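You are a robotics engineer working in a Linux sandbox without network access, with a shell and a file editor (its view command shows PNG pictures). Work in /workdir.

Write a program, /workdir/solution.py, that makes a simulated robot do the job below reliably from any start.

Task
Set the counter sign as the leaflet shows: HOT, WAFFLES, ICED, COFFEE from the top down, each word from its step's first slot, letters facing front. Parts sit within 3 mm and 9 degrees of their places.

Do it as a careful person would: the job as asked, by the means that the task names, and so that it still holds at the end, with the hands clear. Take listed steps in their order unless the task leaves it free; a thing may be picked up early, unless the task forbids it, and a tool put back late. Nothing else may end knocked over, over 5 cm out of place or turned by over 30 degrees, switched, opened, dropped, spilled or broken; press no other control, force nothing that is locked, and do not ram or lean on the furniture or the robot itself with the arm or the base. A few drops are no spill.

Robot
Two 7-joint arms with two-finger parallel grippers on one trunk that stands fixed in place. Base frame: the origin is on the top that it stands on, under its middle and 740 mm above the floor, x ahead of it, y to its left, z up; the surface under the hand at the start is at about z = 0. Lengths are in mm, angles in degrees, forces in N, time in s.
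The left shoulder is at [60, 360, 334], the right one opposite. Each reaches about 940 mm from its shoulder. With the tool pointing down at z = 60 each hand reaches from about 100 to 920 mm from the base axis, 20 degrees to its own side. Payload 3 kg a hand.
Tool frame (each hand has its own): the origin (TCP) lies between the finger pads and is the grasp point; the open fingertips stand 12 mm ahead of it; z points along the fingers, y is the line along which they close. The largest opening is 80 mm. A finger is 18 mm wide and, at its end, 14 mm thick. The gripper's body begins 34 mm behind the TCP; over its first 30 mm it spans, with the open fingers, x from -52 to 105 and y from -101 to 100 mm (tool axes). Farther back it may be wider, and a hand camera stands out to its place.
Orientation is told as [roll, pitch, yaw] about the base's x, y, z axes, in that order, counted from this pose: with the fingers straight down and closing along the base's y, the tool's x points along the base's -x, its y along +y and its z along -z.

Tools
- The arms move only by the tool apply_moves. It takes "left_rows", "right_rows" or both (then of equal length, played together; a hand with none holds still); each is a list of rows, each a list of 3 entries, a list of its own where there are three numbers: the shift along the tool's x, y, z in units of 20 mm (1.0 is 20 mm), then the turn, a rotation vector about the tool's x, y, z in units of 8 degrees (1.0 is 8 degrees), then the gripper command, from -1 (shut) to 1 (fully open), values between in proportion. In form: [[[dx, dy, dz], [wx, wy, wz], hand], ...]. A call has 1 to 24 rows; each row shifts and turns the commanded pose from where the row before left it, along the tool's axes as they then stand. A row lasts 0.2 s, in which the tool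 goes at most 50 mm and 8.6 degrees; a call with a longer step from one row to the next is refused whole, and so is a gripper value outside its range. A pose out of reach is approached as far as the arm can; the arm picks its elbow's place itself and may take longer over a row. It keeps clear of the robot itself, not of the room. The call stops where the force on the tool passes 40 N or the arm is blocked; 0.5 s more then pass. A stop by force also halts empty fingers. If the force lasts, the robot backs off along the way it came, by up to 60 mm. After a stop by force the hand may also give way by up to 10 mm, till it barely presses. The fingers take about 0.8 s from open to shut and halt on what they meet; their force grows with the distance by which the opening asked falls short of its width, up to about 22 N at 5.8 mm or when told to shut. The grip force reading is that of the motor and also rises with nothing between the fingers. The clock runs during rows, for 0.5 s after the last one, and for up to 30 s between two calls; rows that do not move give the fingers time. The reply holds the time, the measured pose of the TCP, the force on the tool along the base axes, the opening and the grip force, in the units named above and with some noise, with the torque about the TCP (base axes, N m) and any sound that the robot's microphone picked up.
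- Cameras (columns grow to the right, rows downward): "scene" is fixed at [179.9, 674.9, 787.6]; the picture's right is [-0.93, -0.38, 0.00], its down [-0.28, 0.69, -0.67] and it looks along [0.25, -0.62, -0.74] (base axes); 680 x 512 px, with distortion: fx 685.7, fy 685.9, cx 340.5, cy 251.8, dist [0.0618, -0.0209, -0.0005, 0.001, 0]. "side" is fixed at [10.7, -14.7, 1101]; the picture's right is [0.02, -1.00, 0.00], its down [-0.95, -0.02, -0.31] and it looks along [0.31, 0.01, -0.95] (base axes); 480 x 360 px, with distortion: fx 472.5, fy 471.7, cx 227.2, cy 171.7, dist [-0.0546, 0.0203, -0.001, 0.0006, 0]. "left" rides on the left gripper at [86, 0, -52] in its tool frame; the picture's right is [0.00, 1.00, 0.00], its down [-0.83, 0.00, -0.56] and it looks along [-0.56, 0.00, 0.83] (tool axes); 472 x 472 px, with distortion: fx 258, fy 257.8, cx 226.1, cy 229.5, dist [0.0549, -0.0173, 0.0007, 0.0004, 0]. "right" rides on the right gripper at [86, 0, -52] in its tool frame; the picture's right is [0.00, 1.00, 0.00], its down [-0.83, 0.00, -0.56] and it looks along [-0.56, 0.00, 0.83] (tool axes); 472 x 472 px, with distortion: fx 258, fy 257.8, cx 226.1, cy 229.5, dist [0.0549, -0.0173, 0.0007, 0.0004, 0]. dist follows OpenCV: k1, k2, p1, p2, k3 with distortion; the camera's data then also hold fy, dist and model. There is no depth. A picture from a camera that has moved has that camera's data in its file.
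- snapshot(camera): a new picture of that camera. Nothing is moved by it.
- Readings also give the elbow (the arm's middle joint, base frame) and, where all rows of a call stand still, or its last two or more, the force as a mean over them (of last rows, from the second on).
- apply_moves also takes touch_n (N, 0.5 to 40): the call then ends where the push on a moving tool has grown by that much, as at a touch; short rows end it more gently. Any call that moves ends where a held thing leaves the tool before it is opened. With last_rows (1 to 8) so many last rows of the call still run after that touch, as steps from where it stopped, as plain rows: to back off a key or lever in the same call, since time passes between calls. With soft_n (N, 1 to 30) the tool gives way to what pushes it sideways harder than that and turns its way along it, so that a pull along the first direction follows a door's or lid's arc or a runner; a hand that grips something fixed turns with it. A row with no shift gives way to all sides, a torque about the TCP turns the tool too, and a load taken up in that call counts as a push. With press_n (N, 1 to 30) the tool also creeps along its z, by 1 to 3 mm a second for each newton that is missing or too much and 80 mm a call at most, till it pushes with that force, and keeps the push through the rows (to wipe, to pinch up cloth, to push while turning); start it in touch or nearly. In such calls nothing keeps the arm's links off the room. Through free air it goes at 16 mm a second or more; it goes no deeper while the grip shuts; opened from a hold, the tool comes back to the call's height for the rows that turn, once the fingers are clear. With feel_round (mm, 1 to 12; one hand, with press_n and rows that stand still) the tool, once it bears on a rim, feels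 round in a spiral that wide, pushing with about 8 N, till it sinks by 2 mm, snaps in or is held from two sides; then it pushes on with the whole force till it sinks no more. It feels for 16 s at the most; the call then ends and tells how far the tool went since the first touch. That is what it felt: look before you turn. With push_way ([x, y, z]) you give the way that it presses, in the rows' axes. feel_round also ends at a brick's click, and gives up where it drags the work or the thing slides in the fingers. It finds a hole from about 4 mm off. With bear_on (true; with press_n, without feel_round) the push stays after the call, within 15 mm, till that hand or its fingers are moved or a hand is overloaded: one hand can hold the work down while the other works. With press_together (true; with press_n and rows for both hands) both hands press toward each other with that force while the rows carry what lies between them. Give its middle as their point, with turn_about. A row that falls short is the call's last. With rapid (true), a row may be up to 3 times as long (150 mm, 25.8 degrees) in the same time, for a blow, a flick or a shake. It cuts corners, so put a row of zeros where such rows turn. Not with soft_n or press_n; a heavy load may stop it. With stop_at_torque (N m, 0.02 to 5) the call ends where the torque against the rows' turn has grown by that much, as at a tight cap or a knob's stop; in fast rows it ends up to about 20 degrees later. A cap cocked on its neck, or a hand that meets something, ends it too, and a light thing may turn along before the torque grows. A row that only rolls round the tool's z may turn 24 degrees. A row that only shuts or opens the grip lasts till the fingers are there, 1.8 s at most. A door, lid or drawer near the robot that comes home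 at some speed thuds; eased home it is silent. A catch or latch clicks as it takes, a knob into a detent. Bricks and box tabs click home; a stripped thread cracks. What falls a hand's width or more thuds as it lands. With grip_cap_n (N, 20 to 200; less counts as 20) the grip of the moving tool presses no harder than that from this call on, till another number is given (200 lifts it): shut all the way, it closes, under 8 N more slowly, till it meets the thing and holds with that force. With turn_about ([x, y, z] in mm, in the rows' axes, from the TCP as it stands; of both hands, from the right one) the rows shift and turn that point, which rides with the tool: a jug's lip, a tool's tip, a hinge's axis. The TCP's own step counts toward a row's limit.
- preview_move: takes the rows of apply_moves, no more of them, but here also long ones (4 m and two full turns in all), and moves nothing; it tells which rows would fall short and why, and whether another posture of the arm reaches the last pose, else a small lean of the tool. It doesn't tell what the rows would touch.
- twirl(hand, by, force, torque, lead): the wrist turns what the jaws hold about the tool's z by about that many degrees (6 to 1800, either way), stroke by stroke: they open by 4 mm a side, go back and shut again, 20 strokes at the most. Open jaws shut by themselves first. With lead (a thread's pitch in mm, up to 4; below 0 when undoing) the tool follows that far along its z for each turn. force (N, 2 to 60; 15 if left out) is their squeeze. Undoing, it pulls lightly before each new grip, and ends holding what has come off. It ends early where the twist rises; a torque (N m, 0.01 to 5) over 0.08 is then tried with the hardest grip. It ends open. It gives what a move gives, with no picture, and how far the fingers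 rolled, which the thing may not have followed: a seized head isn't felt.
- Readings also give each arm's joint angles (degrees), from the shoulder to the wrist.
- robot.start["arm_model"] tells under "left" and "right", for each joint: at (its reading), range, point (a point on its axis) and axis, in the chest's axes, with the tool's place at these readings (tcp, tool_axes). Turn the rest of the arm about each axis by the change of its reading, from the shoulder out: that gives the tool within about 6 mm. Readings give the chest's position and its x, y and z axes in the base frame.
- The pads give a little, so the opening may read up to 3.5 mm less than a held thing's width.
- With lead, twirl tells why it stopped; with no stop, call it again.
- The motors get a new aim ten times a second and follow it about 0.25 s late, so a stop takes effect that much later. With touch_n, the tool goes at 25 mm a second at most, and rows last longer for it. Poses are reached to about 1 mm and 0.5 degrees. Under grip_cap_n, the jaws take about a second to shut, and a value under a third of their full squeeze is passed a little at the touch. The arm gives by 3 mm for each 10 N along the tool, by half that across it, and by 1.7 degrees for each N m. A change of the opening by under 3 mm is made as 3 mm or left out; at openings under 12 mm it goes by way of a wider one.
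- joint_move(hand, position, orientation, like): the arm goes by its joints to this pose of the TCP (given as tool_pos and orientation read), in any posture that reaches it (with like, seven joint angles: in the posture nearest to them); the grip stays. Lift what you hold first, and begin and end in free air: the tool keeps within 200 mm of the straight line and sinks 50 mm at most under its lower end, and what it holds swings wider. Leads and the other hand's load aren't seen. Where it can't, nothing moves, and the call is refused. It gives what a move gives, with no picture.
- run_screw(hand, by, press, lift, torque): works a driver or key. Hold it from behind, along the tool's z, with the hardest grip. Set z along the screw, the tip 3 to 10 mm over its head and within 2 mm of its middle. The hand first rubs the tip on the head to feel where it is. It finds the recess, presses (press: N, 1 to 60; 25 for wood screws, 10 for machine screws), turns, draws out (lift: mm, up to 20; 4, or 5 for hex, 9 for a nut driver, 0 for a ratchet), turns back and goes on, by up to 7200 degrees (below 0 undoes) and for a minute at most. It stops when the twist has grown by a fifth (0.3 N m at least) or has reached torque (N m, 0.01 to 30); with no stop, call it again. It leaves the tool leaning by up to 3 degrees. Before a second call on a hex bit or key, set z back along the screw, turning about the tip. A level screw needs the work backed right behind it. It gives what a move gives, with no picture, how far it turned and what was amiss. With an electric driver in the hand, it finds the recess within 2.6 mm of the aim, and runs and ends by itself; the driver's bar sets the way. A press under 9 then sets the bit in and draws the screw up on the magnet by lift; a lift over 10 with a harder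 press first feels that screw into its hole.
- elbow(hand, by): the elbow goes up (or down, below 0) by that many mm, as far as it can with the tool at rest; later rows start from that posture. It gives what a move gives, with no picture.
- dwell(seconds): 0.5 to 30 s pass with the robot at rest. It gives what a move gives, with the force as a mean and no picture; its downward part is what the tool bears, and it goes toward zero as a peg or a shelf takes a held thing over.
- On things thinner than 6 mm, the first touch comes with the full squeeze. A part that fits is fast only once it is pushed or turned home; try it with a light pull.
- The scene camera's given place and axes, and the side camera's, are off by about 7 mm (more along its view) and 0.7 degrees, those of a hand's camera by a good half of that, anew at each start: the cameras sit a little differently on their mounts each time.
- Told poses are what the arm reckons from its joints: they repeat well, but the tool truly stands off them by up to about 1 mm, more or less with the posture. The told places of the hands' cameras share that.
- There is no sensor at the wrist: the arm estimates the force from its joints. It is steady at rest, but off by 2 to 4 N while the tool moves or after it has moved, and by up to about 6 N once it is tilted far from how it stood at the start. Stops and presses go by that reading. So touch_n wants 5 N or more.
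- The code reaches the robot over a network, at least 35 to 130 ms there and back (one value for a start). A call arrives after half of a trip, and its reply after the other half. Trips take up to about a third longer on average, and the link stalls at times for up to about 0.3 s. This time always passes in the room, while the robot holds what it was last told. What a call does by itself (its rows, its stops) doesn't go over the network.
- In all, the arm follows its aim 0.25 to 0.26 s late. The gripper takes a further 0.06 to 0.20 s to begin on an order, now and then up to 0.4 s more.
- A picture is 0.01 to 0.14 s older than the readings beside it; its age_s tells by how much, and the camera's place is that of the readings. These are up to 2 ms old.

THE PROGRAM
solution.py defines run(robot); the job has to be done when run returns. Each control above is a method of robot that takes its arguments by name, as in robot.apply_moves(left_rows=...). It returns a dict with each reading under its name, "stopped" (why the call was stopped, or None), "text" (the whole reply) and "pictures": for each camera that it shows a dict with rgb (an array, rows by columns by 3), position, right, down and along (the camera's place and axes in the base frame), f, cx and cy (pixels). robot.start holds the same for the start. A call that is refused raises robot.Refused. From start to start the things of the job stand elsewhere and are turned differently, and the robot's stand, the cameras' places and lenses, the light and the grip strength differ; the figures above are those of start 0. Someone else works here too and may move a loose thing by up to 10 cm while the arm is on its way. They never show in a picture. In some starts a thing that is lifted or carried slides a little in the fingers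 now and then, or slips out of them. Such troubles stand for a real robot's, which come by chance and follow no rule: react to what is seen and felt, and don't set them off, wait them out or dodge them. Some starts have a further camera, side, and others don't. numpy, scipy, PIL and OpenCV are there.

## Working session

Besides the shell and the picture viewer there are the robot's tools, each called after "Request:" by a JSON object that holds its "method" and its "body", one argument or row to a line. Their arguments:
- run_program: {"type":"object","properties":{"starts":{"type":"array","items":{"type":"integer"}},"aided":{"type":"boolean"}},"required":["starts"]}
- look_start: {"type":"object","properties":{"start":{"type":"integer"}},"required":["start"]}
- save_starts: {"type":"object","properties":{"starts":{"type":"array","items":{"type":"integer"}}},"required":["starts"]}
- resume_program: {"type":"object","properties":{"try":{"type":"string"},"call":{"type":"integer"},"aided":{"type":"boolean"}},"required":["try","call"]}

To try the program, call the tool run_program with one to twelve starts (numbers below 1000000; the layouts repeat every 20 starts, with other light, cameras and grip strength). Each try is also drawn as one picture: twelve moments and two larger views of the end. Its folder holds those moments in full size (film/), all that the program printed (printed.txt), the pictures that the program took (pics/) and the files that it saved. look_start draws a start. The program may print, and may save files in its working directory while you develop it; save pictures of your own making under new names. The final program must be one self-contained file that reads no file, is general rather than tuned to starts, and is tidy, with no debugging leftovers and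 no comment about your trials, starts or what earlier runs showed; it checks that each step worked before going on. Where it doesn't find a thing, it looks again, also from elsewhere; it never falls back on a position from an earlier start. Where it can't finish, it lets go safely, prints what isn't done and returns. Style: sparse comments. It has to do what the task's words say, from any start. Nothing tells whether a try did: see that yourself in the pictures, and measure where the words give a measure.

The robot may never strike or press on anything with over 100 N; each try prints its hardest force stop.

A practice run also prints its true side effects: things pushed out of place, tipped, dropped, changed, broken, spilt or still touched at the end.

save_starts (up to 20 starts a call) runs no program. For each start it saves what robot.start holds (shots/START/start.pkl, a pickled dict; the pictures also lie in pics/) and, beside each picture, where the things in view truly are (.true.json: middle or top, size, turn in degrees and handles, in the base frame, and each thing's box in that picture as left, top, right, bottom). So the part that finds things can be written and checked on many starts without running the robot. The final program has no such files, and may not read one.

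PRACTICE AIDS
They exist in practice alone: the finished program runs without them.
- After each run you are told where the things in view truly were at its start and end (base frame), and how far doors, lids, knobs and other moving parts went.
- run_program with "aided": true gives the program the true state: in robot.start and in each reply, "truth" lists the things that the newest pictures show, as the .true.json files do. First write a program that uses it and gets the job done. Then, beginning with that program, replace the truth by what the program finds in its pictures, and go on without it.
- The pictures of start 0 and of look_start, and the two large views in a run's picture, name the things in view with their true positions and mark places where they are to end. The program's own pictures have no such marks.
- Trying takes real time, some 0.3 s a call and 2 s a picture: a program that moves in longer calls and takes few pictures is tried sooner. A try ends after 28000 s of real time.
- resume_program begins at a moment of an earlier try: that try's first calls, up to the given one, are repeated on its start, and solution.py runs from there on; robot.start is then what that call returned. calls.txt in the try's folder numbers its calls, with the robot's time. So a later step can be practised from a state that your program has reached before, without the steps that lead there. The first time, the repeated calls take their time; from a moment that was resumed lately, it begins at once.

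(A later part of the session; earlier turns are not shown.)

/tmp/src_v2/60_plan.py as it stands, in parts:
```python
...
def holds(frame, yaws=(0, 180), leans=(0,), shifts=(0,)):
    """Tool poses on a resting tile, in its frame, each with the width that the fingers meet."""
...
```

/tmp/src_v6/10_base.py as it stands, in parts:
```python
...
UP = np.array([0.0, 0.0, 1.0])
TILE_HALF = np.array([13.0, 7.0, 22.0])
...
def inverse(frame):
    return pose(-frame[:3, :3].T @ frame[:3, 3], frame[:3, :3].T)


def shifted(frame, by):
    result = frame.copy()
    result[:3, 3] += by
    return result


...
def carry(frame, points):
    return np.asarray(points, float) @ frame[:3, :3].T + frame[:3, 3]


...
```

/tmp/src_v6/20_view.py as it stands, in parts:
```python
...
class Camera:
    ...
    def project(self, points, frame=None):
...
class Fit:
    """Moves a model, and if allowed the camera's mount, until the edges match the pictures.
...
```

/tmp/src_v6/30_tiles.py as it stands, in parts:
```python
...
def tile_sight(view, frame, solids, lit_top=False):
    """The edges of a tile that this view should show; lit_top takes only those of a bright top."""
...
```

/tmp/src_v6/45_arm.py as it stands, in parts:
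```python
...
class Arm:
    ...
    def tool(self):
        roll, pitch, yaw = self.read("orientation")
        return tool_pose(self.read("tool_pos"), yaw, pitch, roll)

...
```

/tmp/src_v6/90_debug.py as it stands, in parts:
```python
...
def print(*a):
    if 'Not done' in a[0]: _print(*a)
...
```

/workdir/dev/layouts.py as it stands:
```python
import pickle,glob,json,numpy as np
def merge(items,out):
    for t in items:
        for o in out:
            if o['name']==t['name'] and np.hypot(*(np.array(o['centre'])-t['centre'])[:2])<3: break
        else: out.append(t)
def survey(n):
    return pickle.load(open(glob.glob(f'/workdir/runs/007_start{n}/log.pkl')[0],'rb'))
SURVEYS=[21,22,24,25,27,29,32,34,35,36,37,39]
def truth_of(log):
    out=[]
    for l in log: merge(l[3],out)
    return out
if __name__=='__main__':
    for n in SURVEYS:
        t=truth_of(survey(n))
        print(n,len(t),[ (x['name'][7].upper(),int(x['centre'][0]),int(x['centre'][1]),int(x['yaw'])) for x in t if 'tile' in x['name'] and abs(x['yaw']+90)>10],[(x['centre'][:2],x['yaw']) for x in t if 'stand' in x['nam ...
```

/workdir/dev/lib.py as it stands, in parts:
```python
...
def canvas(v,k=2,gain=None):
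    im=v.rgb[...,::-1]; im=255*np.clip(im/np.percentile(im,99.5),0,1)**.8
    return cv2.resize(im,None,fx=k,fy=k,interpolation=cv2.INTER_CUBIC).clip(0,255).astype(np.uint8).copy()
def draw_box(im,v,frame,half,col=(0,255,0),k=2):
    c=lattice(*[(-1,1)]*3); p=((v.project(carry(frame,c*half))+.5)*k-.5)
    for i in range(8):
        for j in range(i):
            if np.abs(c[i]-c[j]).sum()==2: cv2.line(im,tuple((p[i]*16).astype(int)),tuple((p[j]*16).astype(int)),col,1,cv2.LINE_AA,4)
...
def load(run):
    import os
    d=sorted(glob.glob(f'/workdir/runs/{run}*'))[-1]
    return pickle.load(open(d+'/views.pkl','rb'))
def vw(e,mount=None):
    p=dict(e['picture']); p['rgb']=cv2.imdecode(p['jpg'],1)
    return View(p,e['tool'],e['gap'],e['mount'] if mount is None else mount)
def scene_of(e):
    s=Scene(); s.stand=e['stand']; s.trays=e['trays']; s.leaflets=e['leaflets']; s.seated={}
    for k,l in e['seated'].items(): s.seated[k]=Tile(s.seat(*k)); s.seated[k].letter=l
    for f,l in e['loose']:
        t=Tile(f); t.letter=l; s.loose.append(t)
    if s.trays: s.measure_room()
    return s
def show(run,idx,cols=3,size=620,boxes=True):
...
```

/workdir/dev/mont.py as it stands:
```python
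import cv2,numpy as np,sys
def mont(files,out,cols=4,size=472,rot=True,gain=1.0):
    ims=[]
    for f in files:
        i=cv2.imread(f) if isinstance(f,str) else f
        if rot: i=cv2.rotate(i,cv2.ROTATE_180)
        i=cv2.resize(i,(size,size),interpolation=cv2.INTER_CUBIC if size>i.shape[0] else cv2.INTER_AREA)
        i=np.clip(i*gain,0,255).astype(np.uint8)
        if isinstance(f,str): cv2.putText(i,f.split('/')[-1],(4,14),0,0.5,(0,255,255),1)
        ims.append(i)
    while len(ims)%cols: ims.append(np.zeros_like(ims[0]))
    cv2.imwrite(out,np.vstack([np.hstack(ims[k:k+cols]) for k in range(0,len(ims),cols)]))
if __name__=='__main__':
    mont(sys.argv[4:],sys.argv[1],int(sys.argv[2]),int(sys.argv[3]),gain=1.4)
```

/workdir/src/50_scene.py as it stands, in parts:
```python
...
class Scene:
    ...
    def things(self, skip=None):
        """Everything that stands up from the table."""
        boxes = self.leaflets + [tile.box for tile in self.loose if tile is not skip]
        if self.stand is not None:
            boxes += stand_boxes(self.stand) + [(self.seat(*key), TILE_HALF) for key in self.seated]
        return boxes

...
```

```bash
cd /workdir; cat src/90_debug.py; ls runs/029_start111/pics | head -50; cat dev/lib.py
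```

```text
import time, traceback, pickle
np.set_printoptions(precision=2, suppress=True, linewidth=200)
_out, _views, _state = [], [], {'t': 0, 'calls': 0}
import builtins
_print = builtins.print
def print(*a):
    if 'Not done' in a[0]: _print(*a)
def dbg(*a):
    _out.append('%6.1f ' % _state['t'] + ' '.join(str(np.round(x, 2)) if isinstance(x, float) else str(x) for x in a))
def dbg_view(arm, view, picture):
    job = _state['job']
    p = {k: v for k, v in picture.items() if k != 'rgb'}
    p['jpg'] = cv2.imencode('.png', picture['rgb'], [cv2.IMWRITE_PNG_COMPRESSION, 1])[1]
    _views.append(dict(picture=p, tool=view.tool, gap=view.gap, mount=arm.mount, hand=arm.hand, hold=arm.hold if arm.held else None,
        stand=job.scene.stand, seated={k: t.letter for k, t in job.scene.seated.items()}, loose=[(t.frame, t.letter) for t in job.scene.loose], trays=dict(job.scene.trays), leaflets=list(job.scene.leaflets), t=_state['t'], truth=_state.get('truth')))
    view.index = len(_views) - 1
    dbg('  [view %d]' % view.index)
def dbg_move(arm, goal, stopped, kind):
    reply = arm.readings
    _state['t'] = reply['time']
    if stopped: dbg('  STOP', kind, stopped[:100])
    for line in reply['text'].split('\n'):
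        if 'sound' in line or 'heard' in line: dbg('  SOUND', line)
    e = arm.kinematics.solve(arm.tool[None])[3][0]
    if np.linalg.norm(e - arm.read('elbow')) > 45: dbg('  ELBOW', kind, e, arm.read('elbow'))
    dbg('    mv', kind, arm.hand[0], goal[:3, 3].round(), (arm.tool - goal)[:3, 3], 'gap', arm.gap)
class _Spy:
    def __init__(s, robot): s._r = robot
    def __getattr__(s, n):
        f = getattr(s._r, n)
        if n in ('start', 'Refused'): return f
        def g(**k):
            r = f(**k); _state['calls'] += 1
            if n == 'snapshot': _state['truth'] = r.get('truth')
            return r
        return g
def run(robot):
    t0, c0 = time.time(), time.process_time()
    try:
        _state['job'] = Job(_Spy(robot))
        _state['job'].run()
    except Exception:
        dbg('EXC', traceback.format_exc())
        _print('EXC', traceback.format_exc().split('\n')[-2])
    s = _state['job'].scene
    dbg('END seated', len(s.seated), 'calls', _state['calls'], 'real %.0f cpu %.0f' % (time.time() - t0, time.process_time() - c0))
    _print(_out[-1], 'sounds', sum('SOUND' in l for l in _out), 'troubles', sum('TROUBLE' in l for l in _out), 'feel', sum('FEEL' in l for l in _out))
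    open('out.txt', 'w').write('\n'.join(_out) + '\n')
    pickle.dump(_views, open('views.pkl', 'wb'))
000_left.json
000_left.png
000_right.json
000_right.png
000_scene.json
000_scene.png
000_side.json
000_side.png
008_left.json
008_left.png
011_left.json
011_left.png
013_left.json
013_left.png
017_left.json
017_left.png
019_left.json
019_left.png
024_right.json
024_right.png
026_right.json
026_right.png
029_right.json
029_right.png
031_right.json
031_right.png
033_right.json
033_right.png
041_left.json
041_left.png
050_right.json
050_right.png
056_left.json
056_left.png
065_right.json
065_right.png
074_left.json
074_left.png
081_right.json
081_right.png
084_right.json
084_right.png
092_right.json
092_right.png
095_right.json
095_right.png
103_right.json
103_right.png
117_left.json
117_left.png
import glob,sys,pickle,time
sys.path.insert(0,'/workdir/dev')
for f in sorted(glob.glob('/workdir/src/[0-8]*.py')):
    exec(compile(open(f).read(),f,'exec'))
from layouts import *
from mont import mont
np.set_printoptions(precision=2,suppress=True,linewidth=170)
NOM=pose((86.5,0,-52.1),Rotation.from_euler('xyz',[-34.2,0,90],degrees=True).as_matrix())
def view_of(l,mount=NOM):
    h,tag,r,truth,pic=l
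    tool=pose(r[h+'_tool_pos'],told_frame(pic)[:3,:3]@NOM[:3,:3].T)
    v=View(pic,tool,r[h+'_finger_gap'],mount); v.hand=h; v.tag=tag
    return v
def canvas(v,k=2,gain=None):
    im=v.rgb[...,::-1]; im=255*np.clip(im/np.percentile(im,99.5),0,1)**.8
    return cv2.resize(im,None,fx=k,fy=k,interpolation=cv2.INTER_CUBIC).clip(0,255).astype(np.uint8).copy()
def draw_box(im,v,frame,half,col=(0,255,0),k=2):
    c=lattice(*[(-1,1)]*3); p=((v.project(carry(frame,c*half))+.5)*k-.5)
    for i in range(8):
        for j in range(i):
            if np.abs(c[i]-c[j]).sum()==2: cv2.line(im,tuple((p[i]*16).astype(int)),tuple((p[j]*16).astype(int)),col,1,cv2.LINE_AA,4)
def draw_edges(im,v,edges,col=(0,255,0),k=2):
    a=(v.project(edges[:,0]-edges[:,1])+.5)*k-.5;b=(v.project(edges[:,0]+edges[:,1])+.5)*k-.5
    for p,q in zip(a,b): cv2.line(im,tuple((p*16).astype(int)),tuple((q*16).astype(int)),col,1,cv2.LINE_AA,4)
def dbg(*a): print(*a)
def load(run):
    import os
    d=sorted(glob.glob(f'/workdir/runs/{run}*'))[-1]
    return pickle.load(open(d+'/views.pkl','rb'))
def vw(e,mount=None):
    p=dict(e['picture']); p['rgb']=cv2.imdecode(p['jpg'],1)
    return View(p,e['tool'],e['gap'],e['mount'] if mount is None else mount)
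def scene_of(e):
    s=Scene(); s.stand=e['stand']; s.trays=e['trays']; s.leaflets=e['leaflets']; s.seated={}
    for k,l in e['seated'].items(): s.seated[k]=Tile(s.seat(*k)); s.seated[k].letter=l
    for f,l in e['loose']:
        t=Tile(f); t.letter=l; s.loose.append(t)
    if s.trays: s.measure_room()
    return s
def show(run,idx,cols=3,size=620,boxes=True):
    L=load(run); ims=[]
    for i in idx:
        e=L[i]; v=vw(e); im=canvas(v,2)
        if boxes:
            for f,l in e['loose']:
                if v.frames(v.project(f[:3,3])): draw_box(im,v,f,TILE_HALF)
            if e['hold'] is not None: draw_box(im,v,v.tool@inverse(e['hold']),TILE_HALF,(255,255,0))
        im=cv2.rotate(im,cv2.ROTATE_180); cv2.putText(im,str(i),(8,30),0,1,(0,0,255),2); ims.append(im)
    mont(ims,'/workdir/view/a.png',min(cols,len(ims)),size,rot=False)
```

```bash
cd /workdir/dev; python3 - <<'E'
from lib import *
show('029_start111',[15,16,17,18,19,20],3,620)
E
```

```text
(no output)
```

View /workdir/view/a.png

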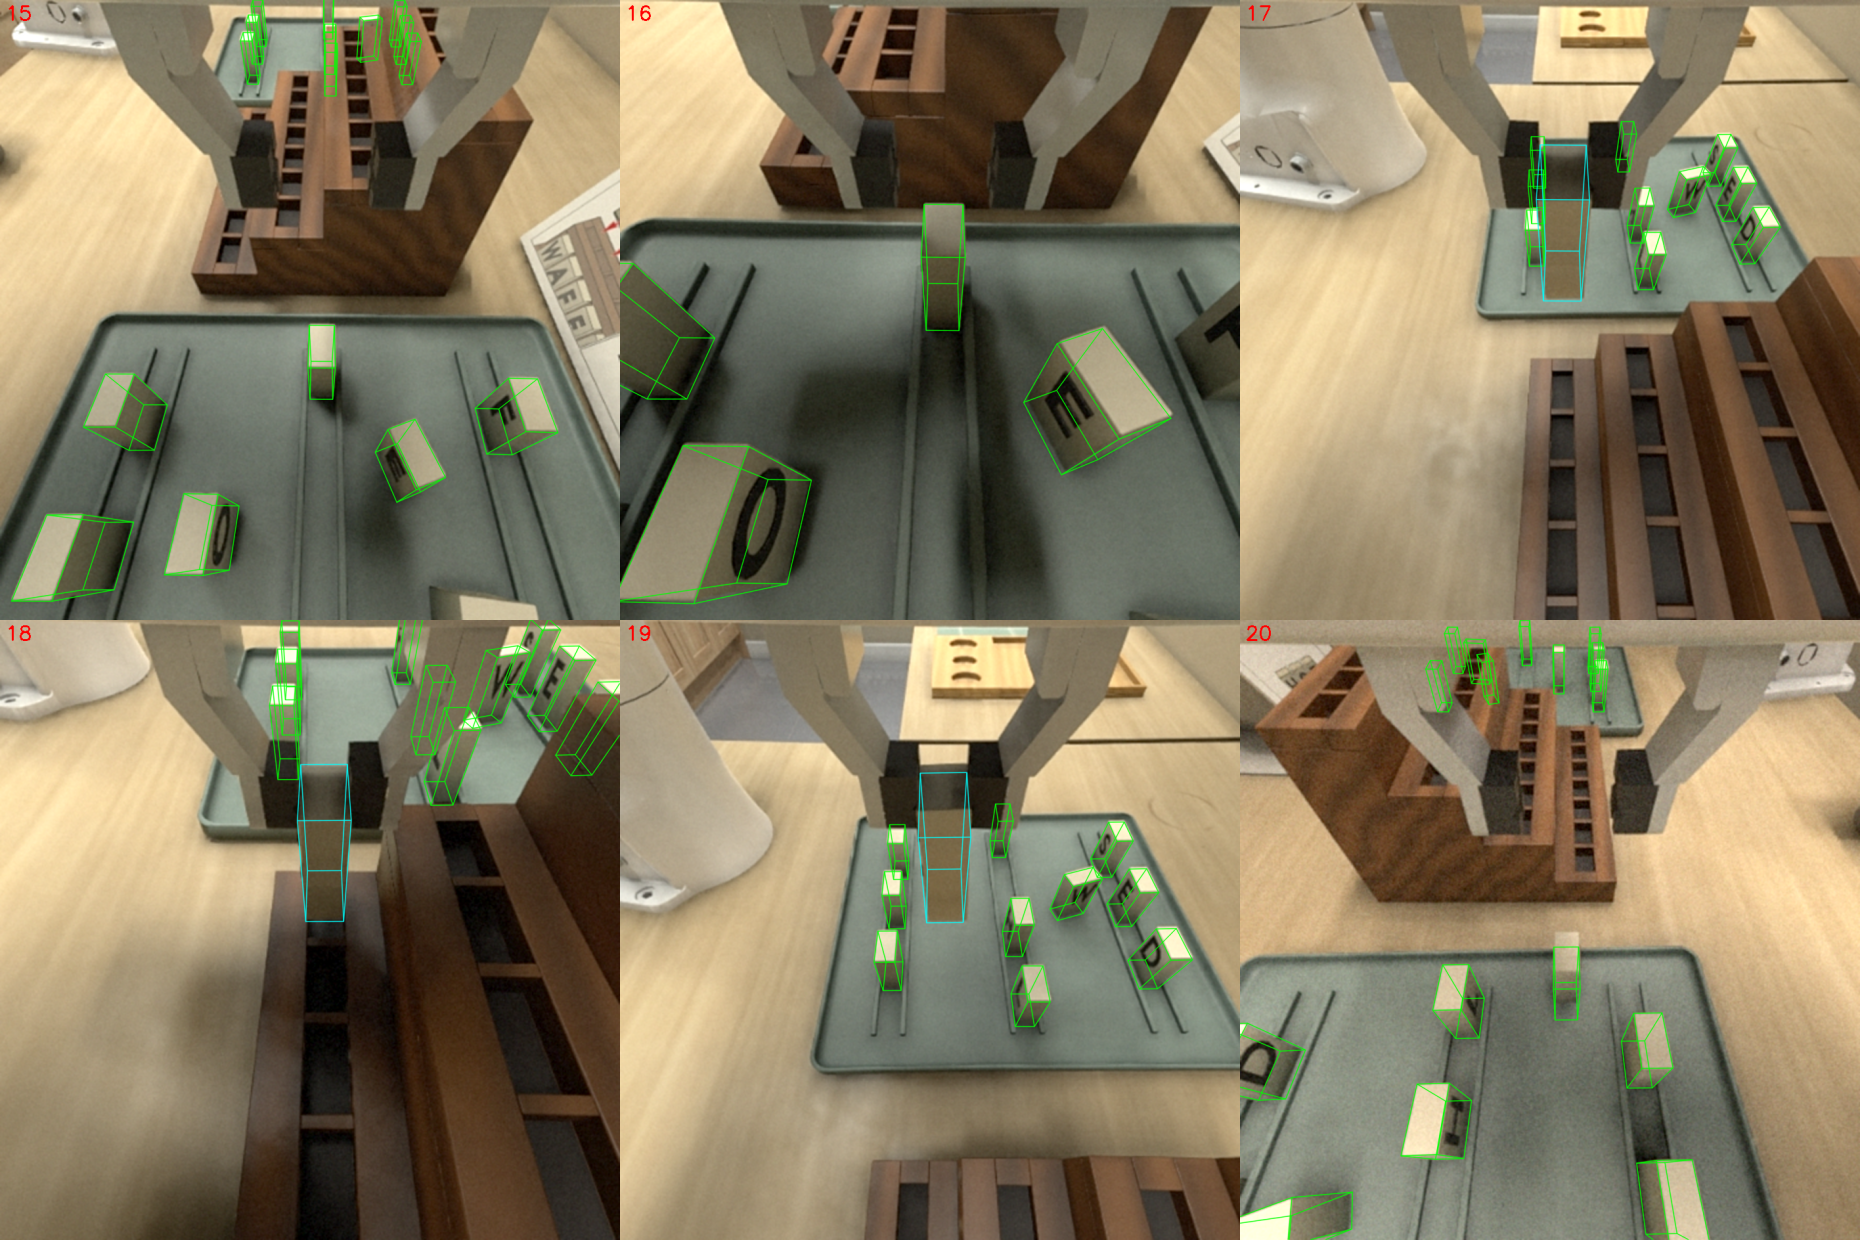

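```bash
cd /workdir/dev; cat > zoom.py <<'E'
from lib import *
def zoom(items,out='/workdir/view/a.png'):
    rows=[[],[]]
    for run,i in items:
        e=load(run)[i]; v=vw(e); k=5
        c=v.project(carry(v.tool,(0,0,22))); x0,y0=int(c[0]-32),int(c[1]-95)
        for r in (0,1):
            im=canvas(v,k)
            if r: draw_box(im,v,v.tool@inverse(e['hold']),TILE_HALF,(255,255,0),k)
            im=cv2.rotate(im[y0*k:(y0+180)*k,x0*k:(x0+64)*k],cv2.ROTATE_180).copy()
            cv2.putText(im,run[-3:]+':'+str(i),(8,30),0,1,(0,0,255),2)
            rows[r].append(im)
    cv2.imwrite(out,np.hstack([x for p in zip(*rows) for x in p]))
E
python3 - <<'E'
from zoom import *
zoom([('029_start111',i) for i in (17,18,19)])
L=load('029_start111')
for i in (17,18,19): print(inverse(L[i]['hold']))
E
```

```text
[[ 1.   -0.    0.    0.23]
 [-0.   -1.    0.    0.  ]
 [ 0.    0.   -1.   24.99]
 [ 0.    0.    0.    1.  ]]
[[ 1.   -0.    0.01  1.09]
 [-0.   -1.    0.01 -0.56]
 [ 0.01 -0.01 -1.   24.32]
 [ 0.    0.    0.    1.  ]]
[[ 0.99 -0.01  0.1   1.08]
 [-0.01 -1.    0.01 -0.53]
 [ 0.1  -0.01 -0.99 26.75]
 [ 0.    0.    0.    1.  ]]
```

View /workdir/view/a.png

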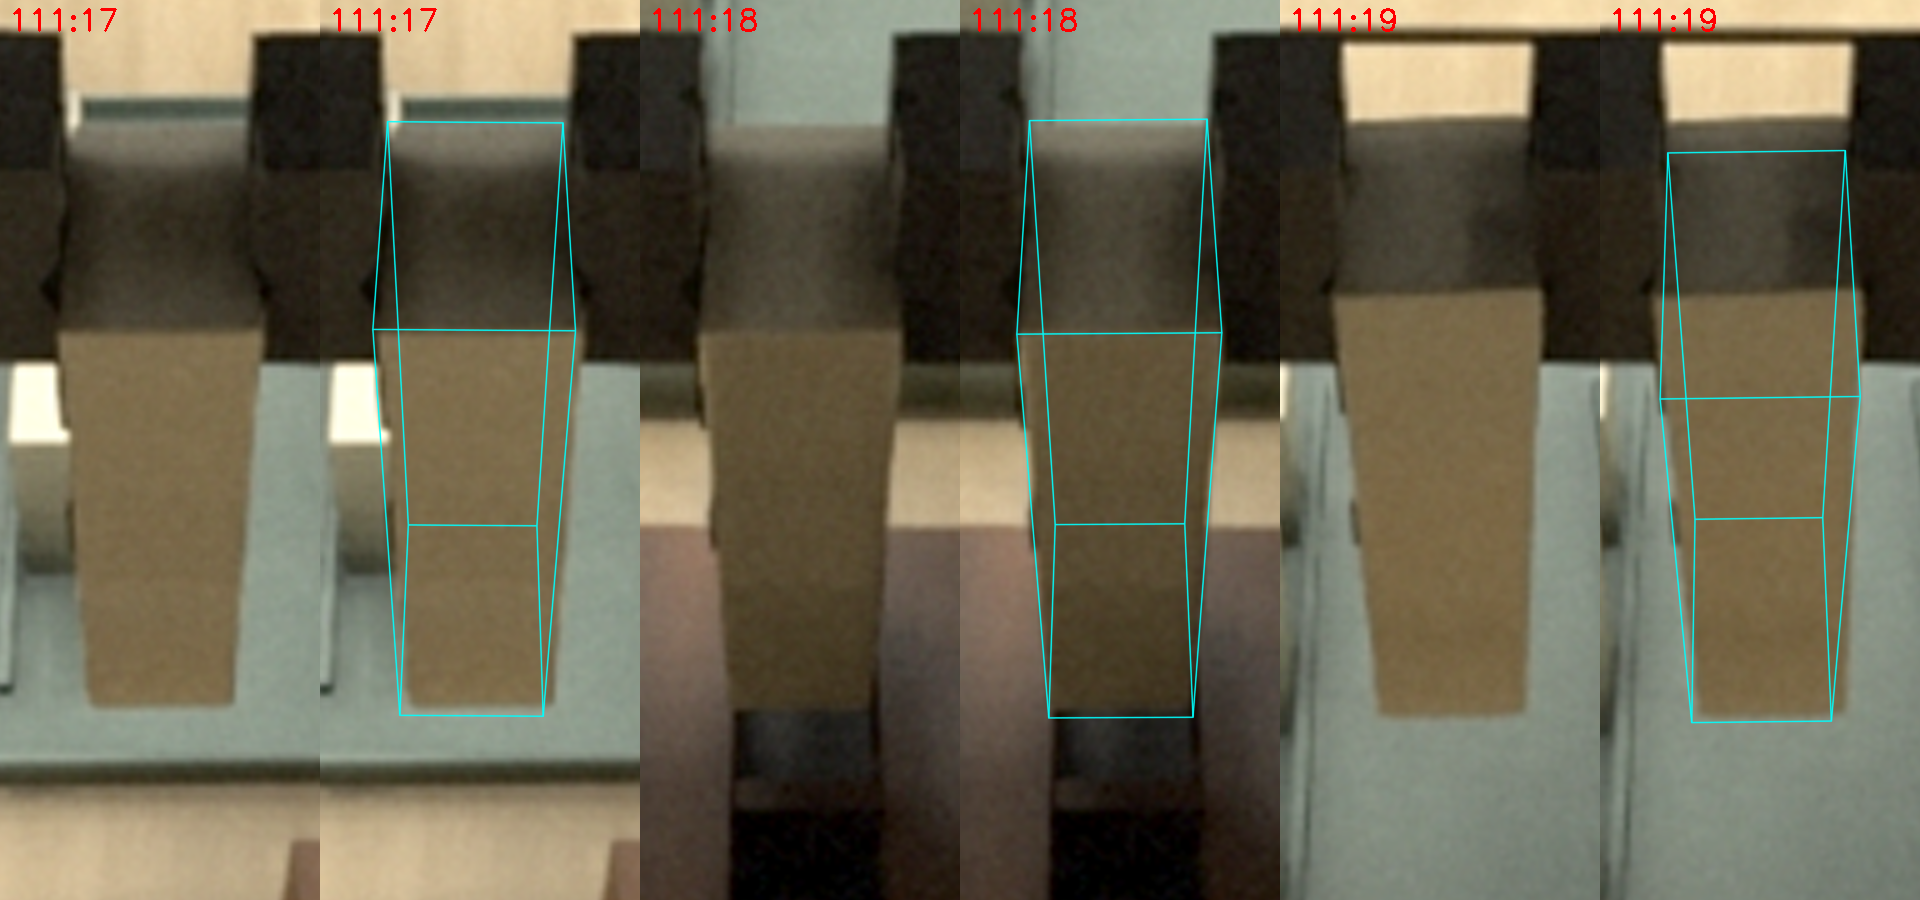

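```bash
cd /workdir; cat src/20_view.py
```

```text
# ---------------------------------------------------------------- pictures

def hand_boxes(tool, gap):
    """What the hand hides from its camera: its body, the pads and the links behind them."""
    body = tool @ pose((0, 0, -56)), np.array([21.5, 101.0, 20.0])
    return [body] + [(tool @ pose((0, side * (gap / 2 + out), z), (side * lean, 0, 0)), np.array(half))
                     for side in (-1, 1)
                     for out, z, lean, half in ((7.0, 3.0, 0, (9.5, 7.5, 10.0)),
                                                (17.0, -20.0, 22, (11.5, 9.5, 19.0)))]


def told_frame(picture):
    axes = np.column_stack([picture[name] for name in ("right", "down", "along")])
    return pose(picture["position"], axes)


class Camera:
    """A lens at a pose, whose axes are the picture's right and down and the line of sight."""

    def __init__(self, picture, frame):
        self.focal = np.array([picture["f"], picture.get("fy", picture["f"])])
        self.centre = np.array([picture["cx"], picture["cy"]])
        self.lens = np.array(picture.get("dist", np.zeros(5)), float)
        self.size = np.array(picture["rgb"].shape[1::-1])
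        self.frame = frame

    @property
    def eye(self):
        return self.frame[:3, 3]

    def project(self, points, frame=None):
        frame = self.frame if frame is None else frame
        seen = (points - frame[:3, 3]) @ frame[:3, :3]
        flat = np.clip(seen[..., :2] / np.maximum(seen[..., 2:], 1e-3), -1.3, 1.3)
        x, y = flat[..., 0], flat[..., 1]
        k1, k2, p1, p2, k3 = self.lens
        r2 = x * x + y * y
        bent = flat * (1 + r2 * (k1 + r2 * (k2 + r2 * k3)))[..., None]
        bent[..., 0] += 2 * p1 * x * y + p2 * (r2 + 2 * x * x)
        bent[..., 1] += 2 * p2 * x * y + p1 * (r2 + 2 * y * y)
        return bent * self.focal + self.centre

    def rays(self, pixels):
        matrix = np.array([[self.focal[0], 0, self.centre[0]],
                           [0, self.focal[1], self.centre[1]], [0, 0, 1]])
        flat = cv2.undistortPoints(np.reshape(pixels, (-1, 1, 2)).astype(float), matrix, self.lens)
        return unit(np.c_[flat[:, 0], np.ones(len(flat))]) @ self.frame[:3, :3].T

    def frames(self, pixels, margin=4):
        return ((pixels > margin) & (pixels < self.size - margin)).all(axis=-1)


class View(Camera):
    """A picture of a hand's camera, with the hand as it stood."""

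    def __init__(self, picture, tool, gap, mount):
        super().__init__(picture, tool @ mount)
        self.tool, self.gap = tool, gap
        self.blinds = hand_boxes(tool, gap)
        self.rgb = picture["rgb"].astype(np.float32)
        self.grey = self.rgb.mean(axis=2)
        self.red = np.ascontiguousarray(self.rgb[..., 0])

    def sample(self, image, pixels):
        grid = pixels.astype(np.float32).reshape(-1, pixels.shape[-2], 2)
        values = cv2.remap(image, grid, None, cv2.INTER_LINEAR, borderMode=cv2.BORDER_REPLICATE)
        return values.reshape(pixels.shape[:-1] + image.shape[2:])

    def shows(self, points, solids=()):
        hidden = Boxes(self.blinds + list(solids)).hide(points, self.eye)
        return self.frames(self.project(points)) & ~hidden

    def plan(self, image, middle, half, height, step):
        """The picture laid onto a level square, rows along x, and where that is valid."""
        ticks = np.arange(-half, half + step / 2, step)
        points = lattice(ticks + middle[0], ticks + middle[1], [height])
        pixels = self.project(points).reshape(len(ticks), len(ticks), 2)
        valid = self.frames(pixels) & (self.sample(self.blind_mask(), pixels) == 0)
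        return self.sample(image, pixels), valid

    def blind_mask(self):
        mask = np.zeros(self.grey.shape, np.uint8)
        for frame, half in self.blinds:
            corners = self.project(carry(frame, lattice(*[(-1, 1)] * 3) * half))
            cv2.fillConvexPoly(mask, cv2.convexHull(corners.astype(np.int32)), 255)
        return mask


# ---------------------------------------------------------------- fitting models to edges

def rectangle_edges(middle, u, v):
    """The sides of a rectangle with half sides u and v, as rows of (middle, half length, outward)."""
    return np.array([(middle + side * b, a * 0.8, side * unit(b))
                     for a, b in ((u, v), (v, u)) for side in (-1, 1)])


def placed_edges(frame, edges):
    result = edges @ frame[:3, :3].T
    result[:, 0] += frame[:3, 3]
    return result


class Sight:
    """Edges to be found in a picture; signed ones have a bright side, fixed ones never move."""

    def __init__(self, view, image, edges, signed=True, fixed=False):
        self.view, self.image, self.edges = view, image, edges
        self.signed, self.fixed = signed, fixed

    def measure(self, frame, mount, reach):
        """Finds a pixel on each edge, its normal and its contrast."""
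        edges = self.edges if self.fixed else placed_edges(frame, self.edges)
        middle, end, bright = (self.view.project(edges[:, 0] + by, self.view.frame @ mount)
                               for by in (0, edges[:, 1], edges[:, 2]))
        along = end - middle
        normal = unit(along[:, ::-1] * (1, -1))
        normal *= np.where(((bright - middle) * normal).sum(axis=1) < 0, -1, 1)[:, None]
        across = np.arange(-reach - 2, reach + 2.1, 0.5)
        lines = middle[:, None] + np.linspace(-1, 1, 9)[:, None] * along[:, None]
        pixels = lines[:, :, None] + across[:, None] * normal[:, None, None]
        profile = np.atleast_3d(self.view.sample(self.image, pixels).mean(axis=1)) + 8
        slopes = ndimage.gaussian_filter1d(profile, 1.4, axis=1, order=1)
        shade, slope = profile.mean(axis=2), slopes.mean(axis=2)
        if not self.signed:
            tint = slopes - profile * (slope / shade)[..., None]
            slope = np.hypot(slope, 1.5 * np.linalg.norm(tint, axis=2))
        peak = (slope * np.exp(-0.4 * (across / reach) ** 2))[:, 4:-4].argmax(axis=1) + 4
        rows = np.arange(len(edges))
        before, top, after = (slope[rows, peak + i] for i in (-1, 0, 1))
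        fine = np.clip(0.5 * (before - after) / np.minimum(before - 2 * top + after, -1e-6), -1, 1)
        self.pixels, self.normal = middle + (across[peak] + 0.5 * fine)[:, None] * normal, normal
        return 5 * top / shade[rows, peak] * (top >= np.maximum(before, after) * 0.9)

    def misses(self, frame, mount):
        points = self.edges[:, 0] if self.fixed else carry(frame, self.edges[:, 0])
        pixels = self.view.project(points, self.view.frame @ mount)
        return ((pixels - self.pixels) * self.normal).sum(axis=1)


class Fit:
    """Moves a model, and if allowed the camera's mount, until the edges match the pictures.

    freedom tells how far the six coordinates of a pose may be off, along the given axes.
    """

    def __init__(self, frame, sights, freedom, reaches, mount_freedom=(0,) * 6, axes=np.eye(3)):
        self.guess, self.axes = frame, axes
        self.sights = [sight for sight in sights if len(sight.edges)]
        play = np.r_[freedom, mount_freedom].astype(float)
        self.step, self.error = np.zeros(12), play.copy()
        self.agree, self.support = np.zeros(0, bool), 0.0
        for reach in reaches if self.sights else ():
            contrast = np.concatenate([sight.measure(*self._poses(self.step), reach)
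                                       for sight in self.sights])
            trust = np.clip(contrast / 0.12 - 0.25, 0, 1)
            for _ in range(3):
                self._improve(play, trust, reach)
            self.agree = (np.abs(self._misses(self.step)) < 0.9) & (trust > 0.25)
            self.support = float(np.minimum(contrast, 0.6) @ self.agree)
        self.count = int(self.agree.sum())
        self.share = self.count / max(len(self.agree), 1)
        self.frame, self.mount = self._poses(self.step)

    def _improve(self, play, trust, reach):
        free = np.flatnonzero(play)
        misses = self._misses(self.step)
        slopes = np.stack([self._misses(self.step + 0.01 * np.eye(12)[i]) - misses
                           for i in free], axis=1) / 0.01
        weight = trust / (1 + (misses / (0.5 * reach)) ** 2) ** 2 / EDGE_NOISE ** 2
        normal = slopes.T @ (slopes * weight[:, None]) + np.diag(play[free] ** -2)
        pull = slopes.T @ (misses * weight) + self.step[free] / play[free] ** 2
        self.step[free] -= np.linalg.solve(normal, pull)
        self.error[free] = np.sqrt(np.diag(np.linalg.inv(normal)))

    def _poses(self, step):
        motion = np.r_[self.axes @ step[:3], self.axes @ step[3:6]]
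        return nudged(self.guess, motion), pose(step[6:9], step[9:])

    def _misses(self, step):
        frame, mount = self._poses(step)
        return np.concatenate([sight.misses(frame, mount) for sight in self.sights])


def visible_edges(view, frame, edges, solids):
    world = placed_edges(frame, edges)
    probes = world[:, None, 0] + np.array([(-1, 0), (1, 0), (0, -1.5), (0, 1.5)]) @ world[:, 1:]
    return view.shows(probes, solids).all(axis=1)


def pad_sight(view):
    """The outline of the black finger pads, which ties the camera to the tool."""
    edges = []
    for side in (-1, 1):
        middle, border = side * (view.gap / 2 + 4.5), side * (view.gap / 2 + PAD_THICKNESS)
        edges += [((PAD_HALF, middle, PAD_FRONT), (0, 2.5, 0), (0, 0, 1)),
                  ((-PAD_HALF, middle, PAD_BACK), (0, 2.5, 0), (-1, 0, 0)),
                  ((PAD_HALF, border, 5.0), (0, 0, 3.0), (0, side, 0)),
                  ((PAD_HALF, border, -1.5), (0, 0, 3.0), (0, side, 0))]
    return Sight(view, view.grey, placed_edges(view.tool, np.array(edges * 3, float)), fixed=True)


def mount_from_pads(view):
    """The camera's true pose on the hand, from a picture with open fingers."""
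    shifts = lattice(np.arange(-12, 12.1, 0.75), np.arange(-12, 12.1, 0.75), np.arange(-22, 23, 2))
    sight = pad_sight(view)
    probes = sight.edges[:8, None, 0] + lattice((-1.7, 1.7), (-1, 1))[:, ::-1] @ sight.edges[:8, 1:]
    pixels = view.project(probes.reshape(1, -1, 3) - (shifts @ view.frame[:3, :3].T)[:, None])
    shade = view.sample(np.log(cv2.blur(view.grey, (3, 3)) + 8), pixels).reshape(-1, 8, 2, 2)
    score = np.clip(shade[:, :, 1] - shade[:, :, 0], -0.5, 0.8).sum(axis=(1, 2))
    view.frame = view.frame @ pose(shifts[score.argmax()])
    fit = Fit(np.eye(4), [sight], (0,) * 6, (4, 2.5, 1.5), (3, 3, 5, 0, 0, 1))
    view.frame = view.frame @ fit.mount
    return inverse(view.tool) @ view.frame


# ---------------------------------------------------------------- the stand

def slot_rims(taken=()):
    return np.concatenate([rectangle_edges(slot_middle(*key), *np.diag(SLOT_HALF + (0,))[:2])
                           for key in SLOTS if key not in taken])


def stand_outline():
    """The ends of the steps and the back edge of the highest, which stand out from the table."""
    end = STAND_HALF_LENGTH - 0.1
    ends = [((side * end, (step - 1.5) * STEP_DEPTH + y, top), (0, 9, 0), (side, 0, 0))
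            for step, top in enumerate(STEP_TOPS) for side in (-1, 1) for y in (-10, 10)]
    back = [((x, 2 * STEP_DEPTH - 0.2, STEP_TOPS[-1]), (9, 0, 0), (0, 1, 0)) for x in range(-100, 101, 20)]
    return np.array(ends + back, float)


def fit_stand(stand, views, taken=(), others=(), reaches=(4, 2.5, 1.5), calibrate=False):
    solids = [*others, *stand_boxes(stand, shrink=0.4),
              *((seat_pose(stand, *key), TILE_HALF + 1) for key in taken)]
    rims, outline, sights = slot_rims(taken), stand_outline(), []
    for view in views:
        for image, edges, signed in ((view.red, rims, True), (view.rgb, outline, False)):
            sights.append(Sight(view, image, edges[visible_edges(view, stand, edges, solids)], signed))
        sights += [pad_sight(view)] if calibrate else []
    return Fit(stand, sights, (20, 20, 1, 0, 0, 10), reaches,
               np.array([2, 2, 2, 0.4, 0.4, 0.4]) * calibrate)


def find_stand(view, middle, taken=(), half=330.0, step=3.0):
    """Searches a square of the table for the rows of dark slots. Returns the best poses."""
    shade = np.log(view.red + 8)
    plans = [view.plan(shade, middle, half, top, step) for top in STEP_TOPS]
    size = len(plans[0][0])
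    ticks = (np.arange(size) - (size - 1) / 2) * step
    results = []
    for yaw in np.arange(-180.0, 180.0, 3.0):
        turn = cv2.getRotationMatrix2D(((size - 1) / 2,) * 2, yaw, 1)
        score = 0
        for level, (image, valid) in enumerate(plans):
            image = cv2.warpAffine(image.T.copy(), turn, (size, size))
            valid = cv2.warpAffine(valid.T.astype(np.float32), turn, (size, size)) > 0.99
            bar = cv2.blur(image, (7, 3))
            rim = np.minimum(np.roll(bar, 5, axis=0), np.roll(bar, -5, axis=0))
            web = cv2.dilate(cv2.blur(image, (1, 3)), np.ones((1, 2)))
            web = np.minimum(np.roll(web, 5, axis=1), np.roll(web, -5, axis=1))
            dark = np.clip(np.minimum(rim - bar, 2 * (web - bar)), -0.4, 0.4) * valid
            dark = cv2.dilate(dark, np.ones((3, 3))) + dark
            for slot in range(SLOTS_PER_STEP):
                x, y = np.rint(slot_middle(level, slot)[:2] / step).astype(int)
                score = score + np.roll(dark, (-y, -x), axis=(0, 1)) * ((level, slot) not in taken)
        row, column = np.unravel_index(score.argmax(), score.shape)
        place = carry(level_pose((*middle, 0), yaw), (ticks[column], ticks[row], 0))
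        results.append((score.max(), level_pose(place, yaw)))
    return [stand for _, stand in sorted(results, key=lambda result: -result[0])]
```

```bash
cd /workdir/dev; cat > t_hold.py <<'E'
from lib import *
import os
def cases(runs):
    for r in runs:
        for d in sorted(glob.glob(f'/workdir/runs/{r}_*')):
            name=os.path.basename(d)
            if not os.path.exists(d+'/views.pkl'): continue
            for i,e in enumerate(load(name)):
                if e['hold'] is not None: yield name,i,e
def old(view,hold,things):
    frame,fits=view.tool@inverse(hold),[]
    for slide in (0,1,2,3,4,5.5,7,8.5):
        guess=shifted(frame,-UP*slide)
        fit=Fit(guess,[tile_sight(view,guess,things)],(0.4,1,0.4,2,3,2),(2.5,1.5),axes=frame[:3,:3])
        fits.append((fit.support-0.04*slide-0.1*(slide>0),slide,fit))
    return frame,fits
if __name__=='__main__':
    out=[]; keep=[]
    for name,i,e in cases(['027','029']):
        v=vw(e); frame,fits=old(v,e['hold'],scene_of(e).things())
        s,slide,fit=max(fits,key=lambda f:f[0])
        foot=carry(inverse(frame),carry(fit.frame,(0,0,-22)))+(0,0,22)
        keep.append((name,i,e))
        out.append(foot)
        if abs(foot[0])>1.2 or abs(foot[2])>1.2 or fit.share<0.7:
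            print(name,i,'slide',slide,'foot',foot,'pitch %.1f'%fit.step[4],'sup %.2f vs %.2f'%(fit.support,fits[0][2].support),''.join('01'[int(a)] for a in fit.agree),''.join('01'[int(a)] for a in fits[0][2].agree))
    print(len(out),np.std(out,axis=0),np.median(np.abs(out),axis=0))
    pickle.dump(keep,open('/tmp/holds.pkl','wb'))
E
python3 t_hold.py; python3 - <<'E'
from lib import *
k=pickle.load(open('/tmp/holds.pkl','rb')); n,i,e=k[0]; v=vw(e)
print(tile_sight(v,v.tool@inverse(e['hold']),[]).edges[:,:2].reshape(-1,6))
E
```

```text
027_start100 52 slide 0 foot [-1.59  1.18 -0.47] pitch 2.5 sup 3.40 vs 3.40 11110011111 11110011111
027_start101 82 slide 2 foot [-0.23  0.25 -1.25] pitch -0.1 sup 3.26 vs 2.94 111111111 11111111
027_start101 85 slide 3 foot [-0.12  1.49 -2.82] pitch -0.5 sup 4.65 vs 1.09 11111101111 00001001101
027_start102 44 slide 3 foot [ 0.93  2.17 -2.61] pitch -0.8 sup 4.31 vs 2.06 11101111101 00001011101
027_start103 108 slide 7 foot [ 0.22  0.07 -7.52] pitch -1.0 sup 5.11 vs 4.50 01111111111 0001111111111
027_start105 87 slide 3 foot [ 0.46  0.14 -2.38] pitch -1.1 sup 8.46 vs 4.38 11111111111111111 111000000111111
027_start105 108 slide 1 foot [ 0.62  2.75 -1.59] pitch -0.4 sup 5.06 vs 3.63 00111111111111 11010011111111
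027_start107 43 slide 0 foot [-1.24  0.24  0.32] pitch 1.3 sup 4.88 vs 4.88 11111111110 11111111110
027_start108 38 slide 3 foot [ 0.99  0.74 -3.52] pitch -1.3 sup 4.48 vs 2.04 10111110111 00000101111
027_start108 43 slide 2 foot [ 2.09  0.65 -2.08] pitch -4.6 sup 4.79 vs 4.56 00111111111 11111111111
027_start108 113 slide 2 foot [-0.18  1.56 -1.5 ] pitch 0.5 sup 5.72 vs 2.87 11111111111 11011100011
027_start109 24 slide 3 foot [ 0.59  2.04 -2.4 ] pitch -0.4 sup 5.68 vs 3.68 11111111111 11000011111
027_start109 92 slide 8.5 foot [ 0.8   1.42 -8.89] pitch -1.1 sup 6.34 vs 5.50 01101111111111111 101111101111111
029_start110 30 slide 2 foot [-0.11  1.66 -2.44] pitch -0.4 sup 3.61 vs 3.08 1111111 1011111
029_start110 50 slide 4 foot [ 0.06  1.03 -3.58] pitch -0.2 sup 7.89 vs 2.26 11111111111111111 000000111111111
029_start110 89 slide 2 foot [ 0.32 -0.08 -2.12] pitch -0.4 sup 6.19 vs 2.22 11111100111011111 000000001110111
029_start111 18 slide 2 foot [-2.04 -0.05 -2.34] pitch 5.4 sup 5.31 vs 5.02 1111001111111 11111110101111
029_start111 19 slide 3 foot [-1.84  1.68 -2.7 ] pitch 5.6 sup 4.37 vs 3.98 001100111111 011100011111
029_start111 38 slide 2 foot [-0.48 -0.02 -3.05] pitch 0.2 sup 4.46 vs 0.89 11111111011 00010010101
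029_start111 72 slide 4 foot [ 0.23  2.02 -3.6 ] pitch 0.3 sup 4.94 vs 2.80 111111111111 0000111111111
029_start111 93 slide 8.5 foot [ 0.35  0.2  -8.64] pitch -0.2 sup 6.94 vs 6.27 11101111111111111 011111110101111
029_start112 72 slide 0 foot [-1.21  0.37  0.62] pitch 0.7 sup 8.19 vs 8.19 11111111111111 11111111111111
029_start112 77 slide 0 foot [-1.36  0.2   0.71] pitch 0.5 sup 8.32 vs 8.32 11111111111111 11111111111111
029_start112 116 slide 0 foot [-1.26  0.39  0.92] pitch 0.3 sup 7.78 vs 7.78 11111111111111 11111111111111
029_start113 35 slide 3 foot [-0.65  1.05 -2.1 ] pitch 0.4 sup 3.94 vs 1.88 11001111111 00000011111
029_start113 51 slide 3 foot [-0.22  2.09 -2.99] pitch 0.3 sup 4.70 vs 2.90 1111111101111111 00011111111101
029_start113 54 slide 2 foot [-0.4   1.86 -1.58] pitch 1.0 sup 5.98 vs 5.47 0011111111111 1111001111111
029_start113 90 slide 3 foot [ 0.03  1.69 -3.67] pitch 0.2 sup 6.43 vs 4.80 1111111111111111 00011111111111
029_start113 93 slide 1 foot [ 0.78  1.77 -2.01] pitch -0.4 sup 4.75 vs 1.96 11111111111 00000011111
029_start114 36 slide 1 foot [-0.58  1.91 -1.23] pitch 1.1 sup 5.35 vs 4.67 11111111111 11111011111
029_start114 68 slide 4 foot [-0.64  2.38 -3.49] pitch -0.6 sup 4.53 vs 2.85 11111111111 00111001111
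029_start114 73 slide 2 foot [-0.37  1.15 -2.4 ] pitch 0.6 sup 3.98 vs 1.09 11111111011 00110001011
029_start115 113 slide 4 foot [ 0.15  0.02 -4.22] pitch -0.8 sup 5.80 vs 2.73 11111111111 01010011111
029_start116 94 slide 8.5 foot [ 0.43  1.57 -8.32] pitch -0.7 sup 8.56 vs 7.86 11101111111111111 111111111111011
029_start117 22 slide 3 foot [ 0.37  0.27 -3.34] pitch -1.1 sup 5.51 vs 3.55 1111110011111 1100110011111
029_start117 87 slide 2 foot [-0.58  1.81 -2.94] pitch 0.7 sup 4.99 vs 1.55 11111111110 00100011110
029_start117 105 slide 4 foot [-0.42  1.2  -3.66] pitch 1.2 sup 5.32 vs 2.11 11111111111 10110011111
029_start119 72 slide 1 foot [-1.93  0.22 -0.31] pitch 3.9 sup 5.16 vs 4.32 11110000111111 11001101010111
893 [0.41 0.47 0.78] [0.23 0.25 0.14]
[[-12.9    2.93  22.     0.     2.93   0.  ]
 [ 12.9   -2.93 -20.     0.     2.93   0.  ]
 [ 12.9    2.93 -20.     0.     2.93   0.  ]
 [ 12.9   -2.93  22.     0.     2.93   0.  ]
 [ 12.9    2.93  22.     0.     2.93   0.  ]
 [ 12.9    6.9  -13.28   0.     0.     3.57]
 [ 12.9    6.9   -6.14   0.     0.     3.57]
 [ 12.9    6.9    1.     0.     0.     3.57]
 [ 12.9    6.9    8.14   0.     0.     3.57]
 [ 12.9    6.9   15.28   0.     0.     3.57]]
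```

```bash
cd /workdir; for p in "029_start111 93" "029_start116 94" "027_start103 108"; do set -- $p; echo == $p; grep -A16 -B3 "view $2\]" runs/$1/out.txt | cut -c1-150; done; cd dev; python3 - <<'E'
from zoom import *
zoom([('029_start111',93),('029_start116',94),('027_start103',108)])
E
```

```text
== 029_start111 93
 615.2   gap 25.2 [-0.07 -0.09  0.11]
 617.2     mv rows r [ 468. -373.  191.] [0.03 0.24 0.17] gap 25.2
 618.1     mv joint r [ 431. -364.  191.] [ 0.69 -0.3  -0.41] gap 25.2
 618.1   [view 93]
 618.1   in hand [ 0.27 -0.34 -8.65] [ 1.42 -0.22 -0.18] 16 0.94 25.2
 623.9     mv rows r [ 431. -364.   68.] [ 0.39 -0.65 -0.25] gap 25.2
 625.4     mv rows r [ 431. -364.   59.] [ 0.39 -0.25  0.05] gap 25.2
 625.4   put [ 0.39 -0.25 -0.45] [1.8, -1.0, -0.8]
 626.4     mv rows r [ 431. -364.   59.] [ 0.3  -0.28  0.04] gap 36.0
 627.5     mv rows r [ 431. -364.   99.] [-0.48 -0.01 -0.67] gap 36.0
 627.5 MOVE F [ 431.39 -364.25   26.  ] -90 ('right', np.float64(0.0), np.float64(0.0), np.float64(1.0), 180, 0.0, 0.0) (2, 2)
 630.8     mv rows r [ 431. -364.  156.] [ 0.04 -0.21 -0.54] gap 36.0
 633.7     mv joint r [ 431. -364.  156.] [0.51 0.15 0.1 ] gap 36.0
 635.0     mv rows r [ 431. -364.  152.] [0.11 0.25 0.  ] gap 28.2
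 635.0   [view 94]
 635.0   refit [-0.04  0.57 -0.01  0.    0.    0.58] 10 1.00
 638.8     mv rows r [ 431. -364.   73.] [ 0.14 -0.02  0.31] gap 28.2
 638.8   [view 95]
 638.8   refit [ 0.32  0.26  0.15  0.    0.   -0.35] 9 0.82
 639.7     mv rows r [ 432. -363.   70.] [0.13 0.81 0.16] gap 28.2
== 029_start116 94
 739.4   gap 25.3 [ 0.25 -0.09 -0.33]
 741.4     mv rows r [ 418. -373.  191.] [-0.35 -0.24  0.63] gap 25.3
 742.4     mv joint r [ 377. -364.  191.] [-0.51  0.2   0.03] gap 25.3
 742.4   [view 94]
 742.4   in hand [ 0.17  0.21 -8.36] [ 3.57 -0.65 -1.09] 16 0.94 25.3
 748.1     mv rows r [ 375. -364.   67.] [ 0.57 -0.32 -0.09] gap 25.3
 749.7     mv rows r [ 375. -364.   58.] [ 0.57 -0.42  0.21] gap 25.3
 749.7   put [ 0.57 -0.42 -0.29] [0.0, -1.4, 0.7]
 750.7     mv rows r [ 375. -364.   58.] [ 0.43 -0.31  0.16] gap 36.1
 751.9     mv rows r [ 376. -364.   98.] [-0.58 -0.34 -0.18] gap 36.1
 751.9 MOVE F [ 377.57 -364.42   26.  ] -90 ('right', np.float64(0.0), np.float64(0.0), np.float64(1.0), 180, 0.0, 0.0) (2, 2)
 753.8     mv rows r [ 375. -364.  156.] [-0.14 -0.25  0.28] gap 36.1
 756.7     mv joint r [ 378. -364.  156.] [-0.27  0.02 -0.5 ] gap 36.1
 758.0     mv rows r [ 378. -364.  152.] [-0.17 -0.08 -0.2 ] gap 28.3
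 758.0   [view 95]
 758.0   refit [-0.9   0.6  -0.06  0.    0.   -0.74] 14 1.00
 761.9     mv rows r [ 377. -364.   73.] [0.03 0.52 0.36] gap 28.3
 761.9   [view 96]
 761.9   refit [ 0.06 -0.29  0.18  0.    0.   -0.21] 13 0.87
 762.8     mv rows r [ 377. -364.   70.] [ 0.67 -0.09  0.48] gap 28.3
== 027_start103 108
 673.3     mv rows l [480. 310. 191.] [-0.65 -0.13  0.46] gap 13.2
 675.5     mv joint l [497.  92. 198.] [ 0.09  1.12 -0.22] gap 13.0
 677.7     mv joint l [ 391. -135.  191.] [ 0.74  0.7  -0.24] gap 13.0
 677.7   [view 108]
 677.7   in hand [-0.14  0.04 -7.53] [ 0.08 -0.95 -0.25] 10 0.91 13.0
 677.7   stand [ 0.96 -0.38  0.51 -0.02] 36 1.00 [0.08 0.07 0.11]
 680.4     mv rows l [ 392. -135.  161.] [ 0.39  0.27 -0.36] gap 13.0
 680.4   [view 109]
 680.4   in hand [-0.05  0.09 -0.08] [-0.18  0.33  0.16] 7 1.00 13.0
 680.4   stand [ 0.15  0.06  0.86 -0.04] 67 0.97 [0.05 0.04 0.06]
 681.6     mv rows l [ 392. -135.  152.] [ 0.24  0.22 -0.04] gap 13.0
 683.1     mv rows l [ 392. -135.  139.] [0.34 0.12 0.76] gap 13.0
 683.1   down [ 0.11  0.34 -1.26] [0.7, -0.1, 2.0]
 684.3     mv rows l [ 392. -135.  139.] [0.05 0.29 0.77] gap 17.6
 685.3     mv rows l [ 392. -135.  165.] [-0.16  0.52  0.08] gap 18.1
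 685.3   [view 110]
 685.3   seat S [-0.19  0.53  0.99] 10 0.90 doubt 0 of 0
 687.9     mv joint l [395. -88. 192.] [-0.21  0.04  0.34] gap 18.1
 689.9     mv joint l [387. -42. 212.] [-0.17 -0.03  0.  ] gap 18.1
 691.2     mv rows l [387. -42. 212.] [-0.27 -0.23 -0.1 ] gap 79.7
```

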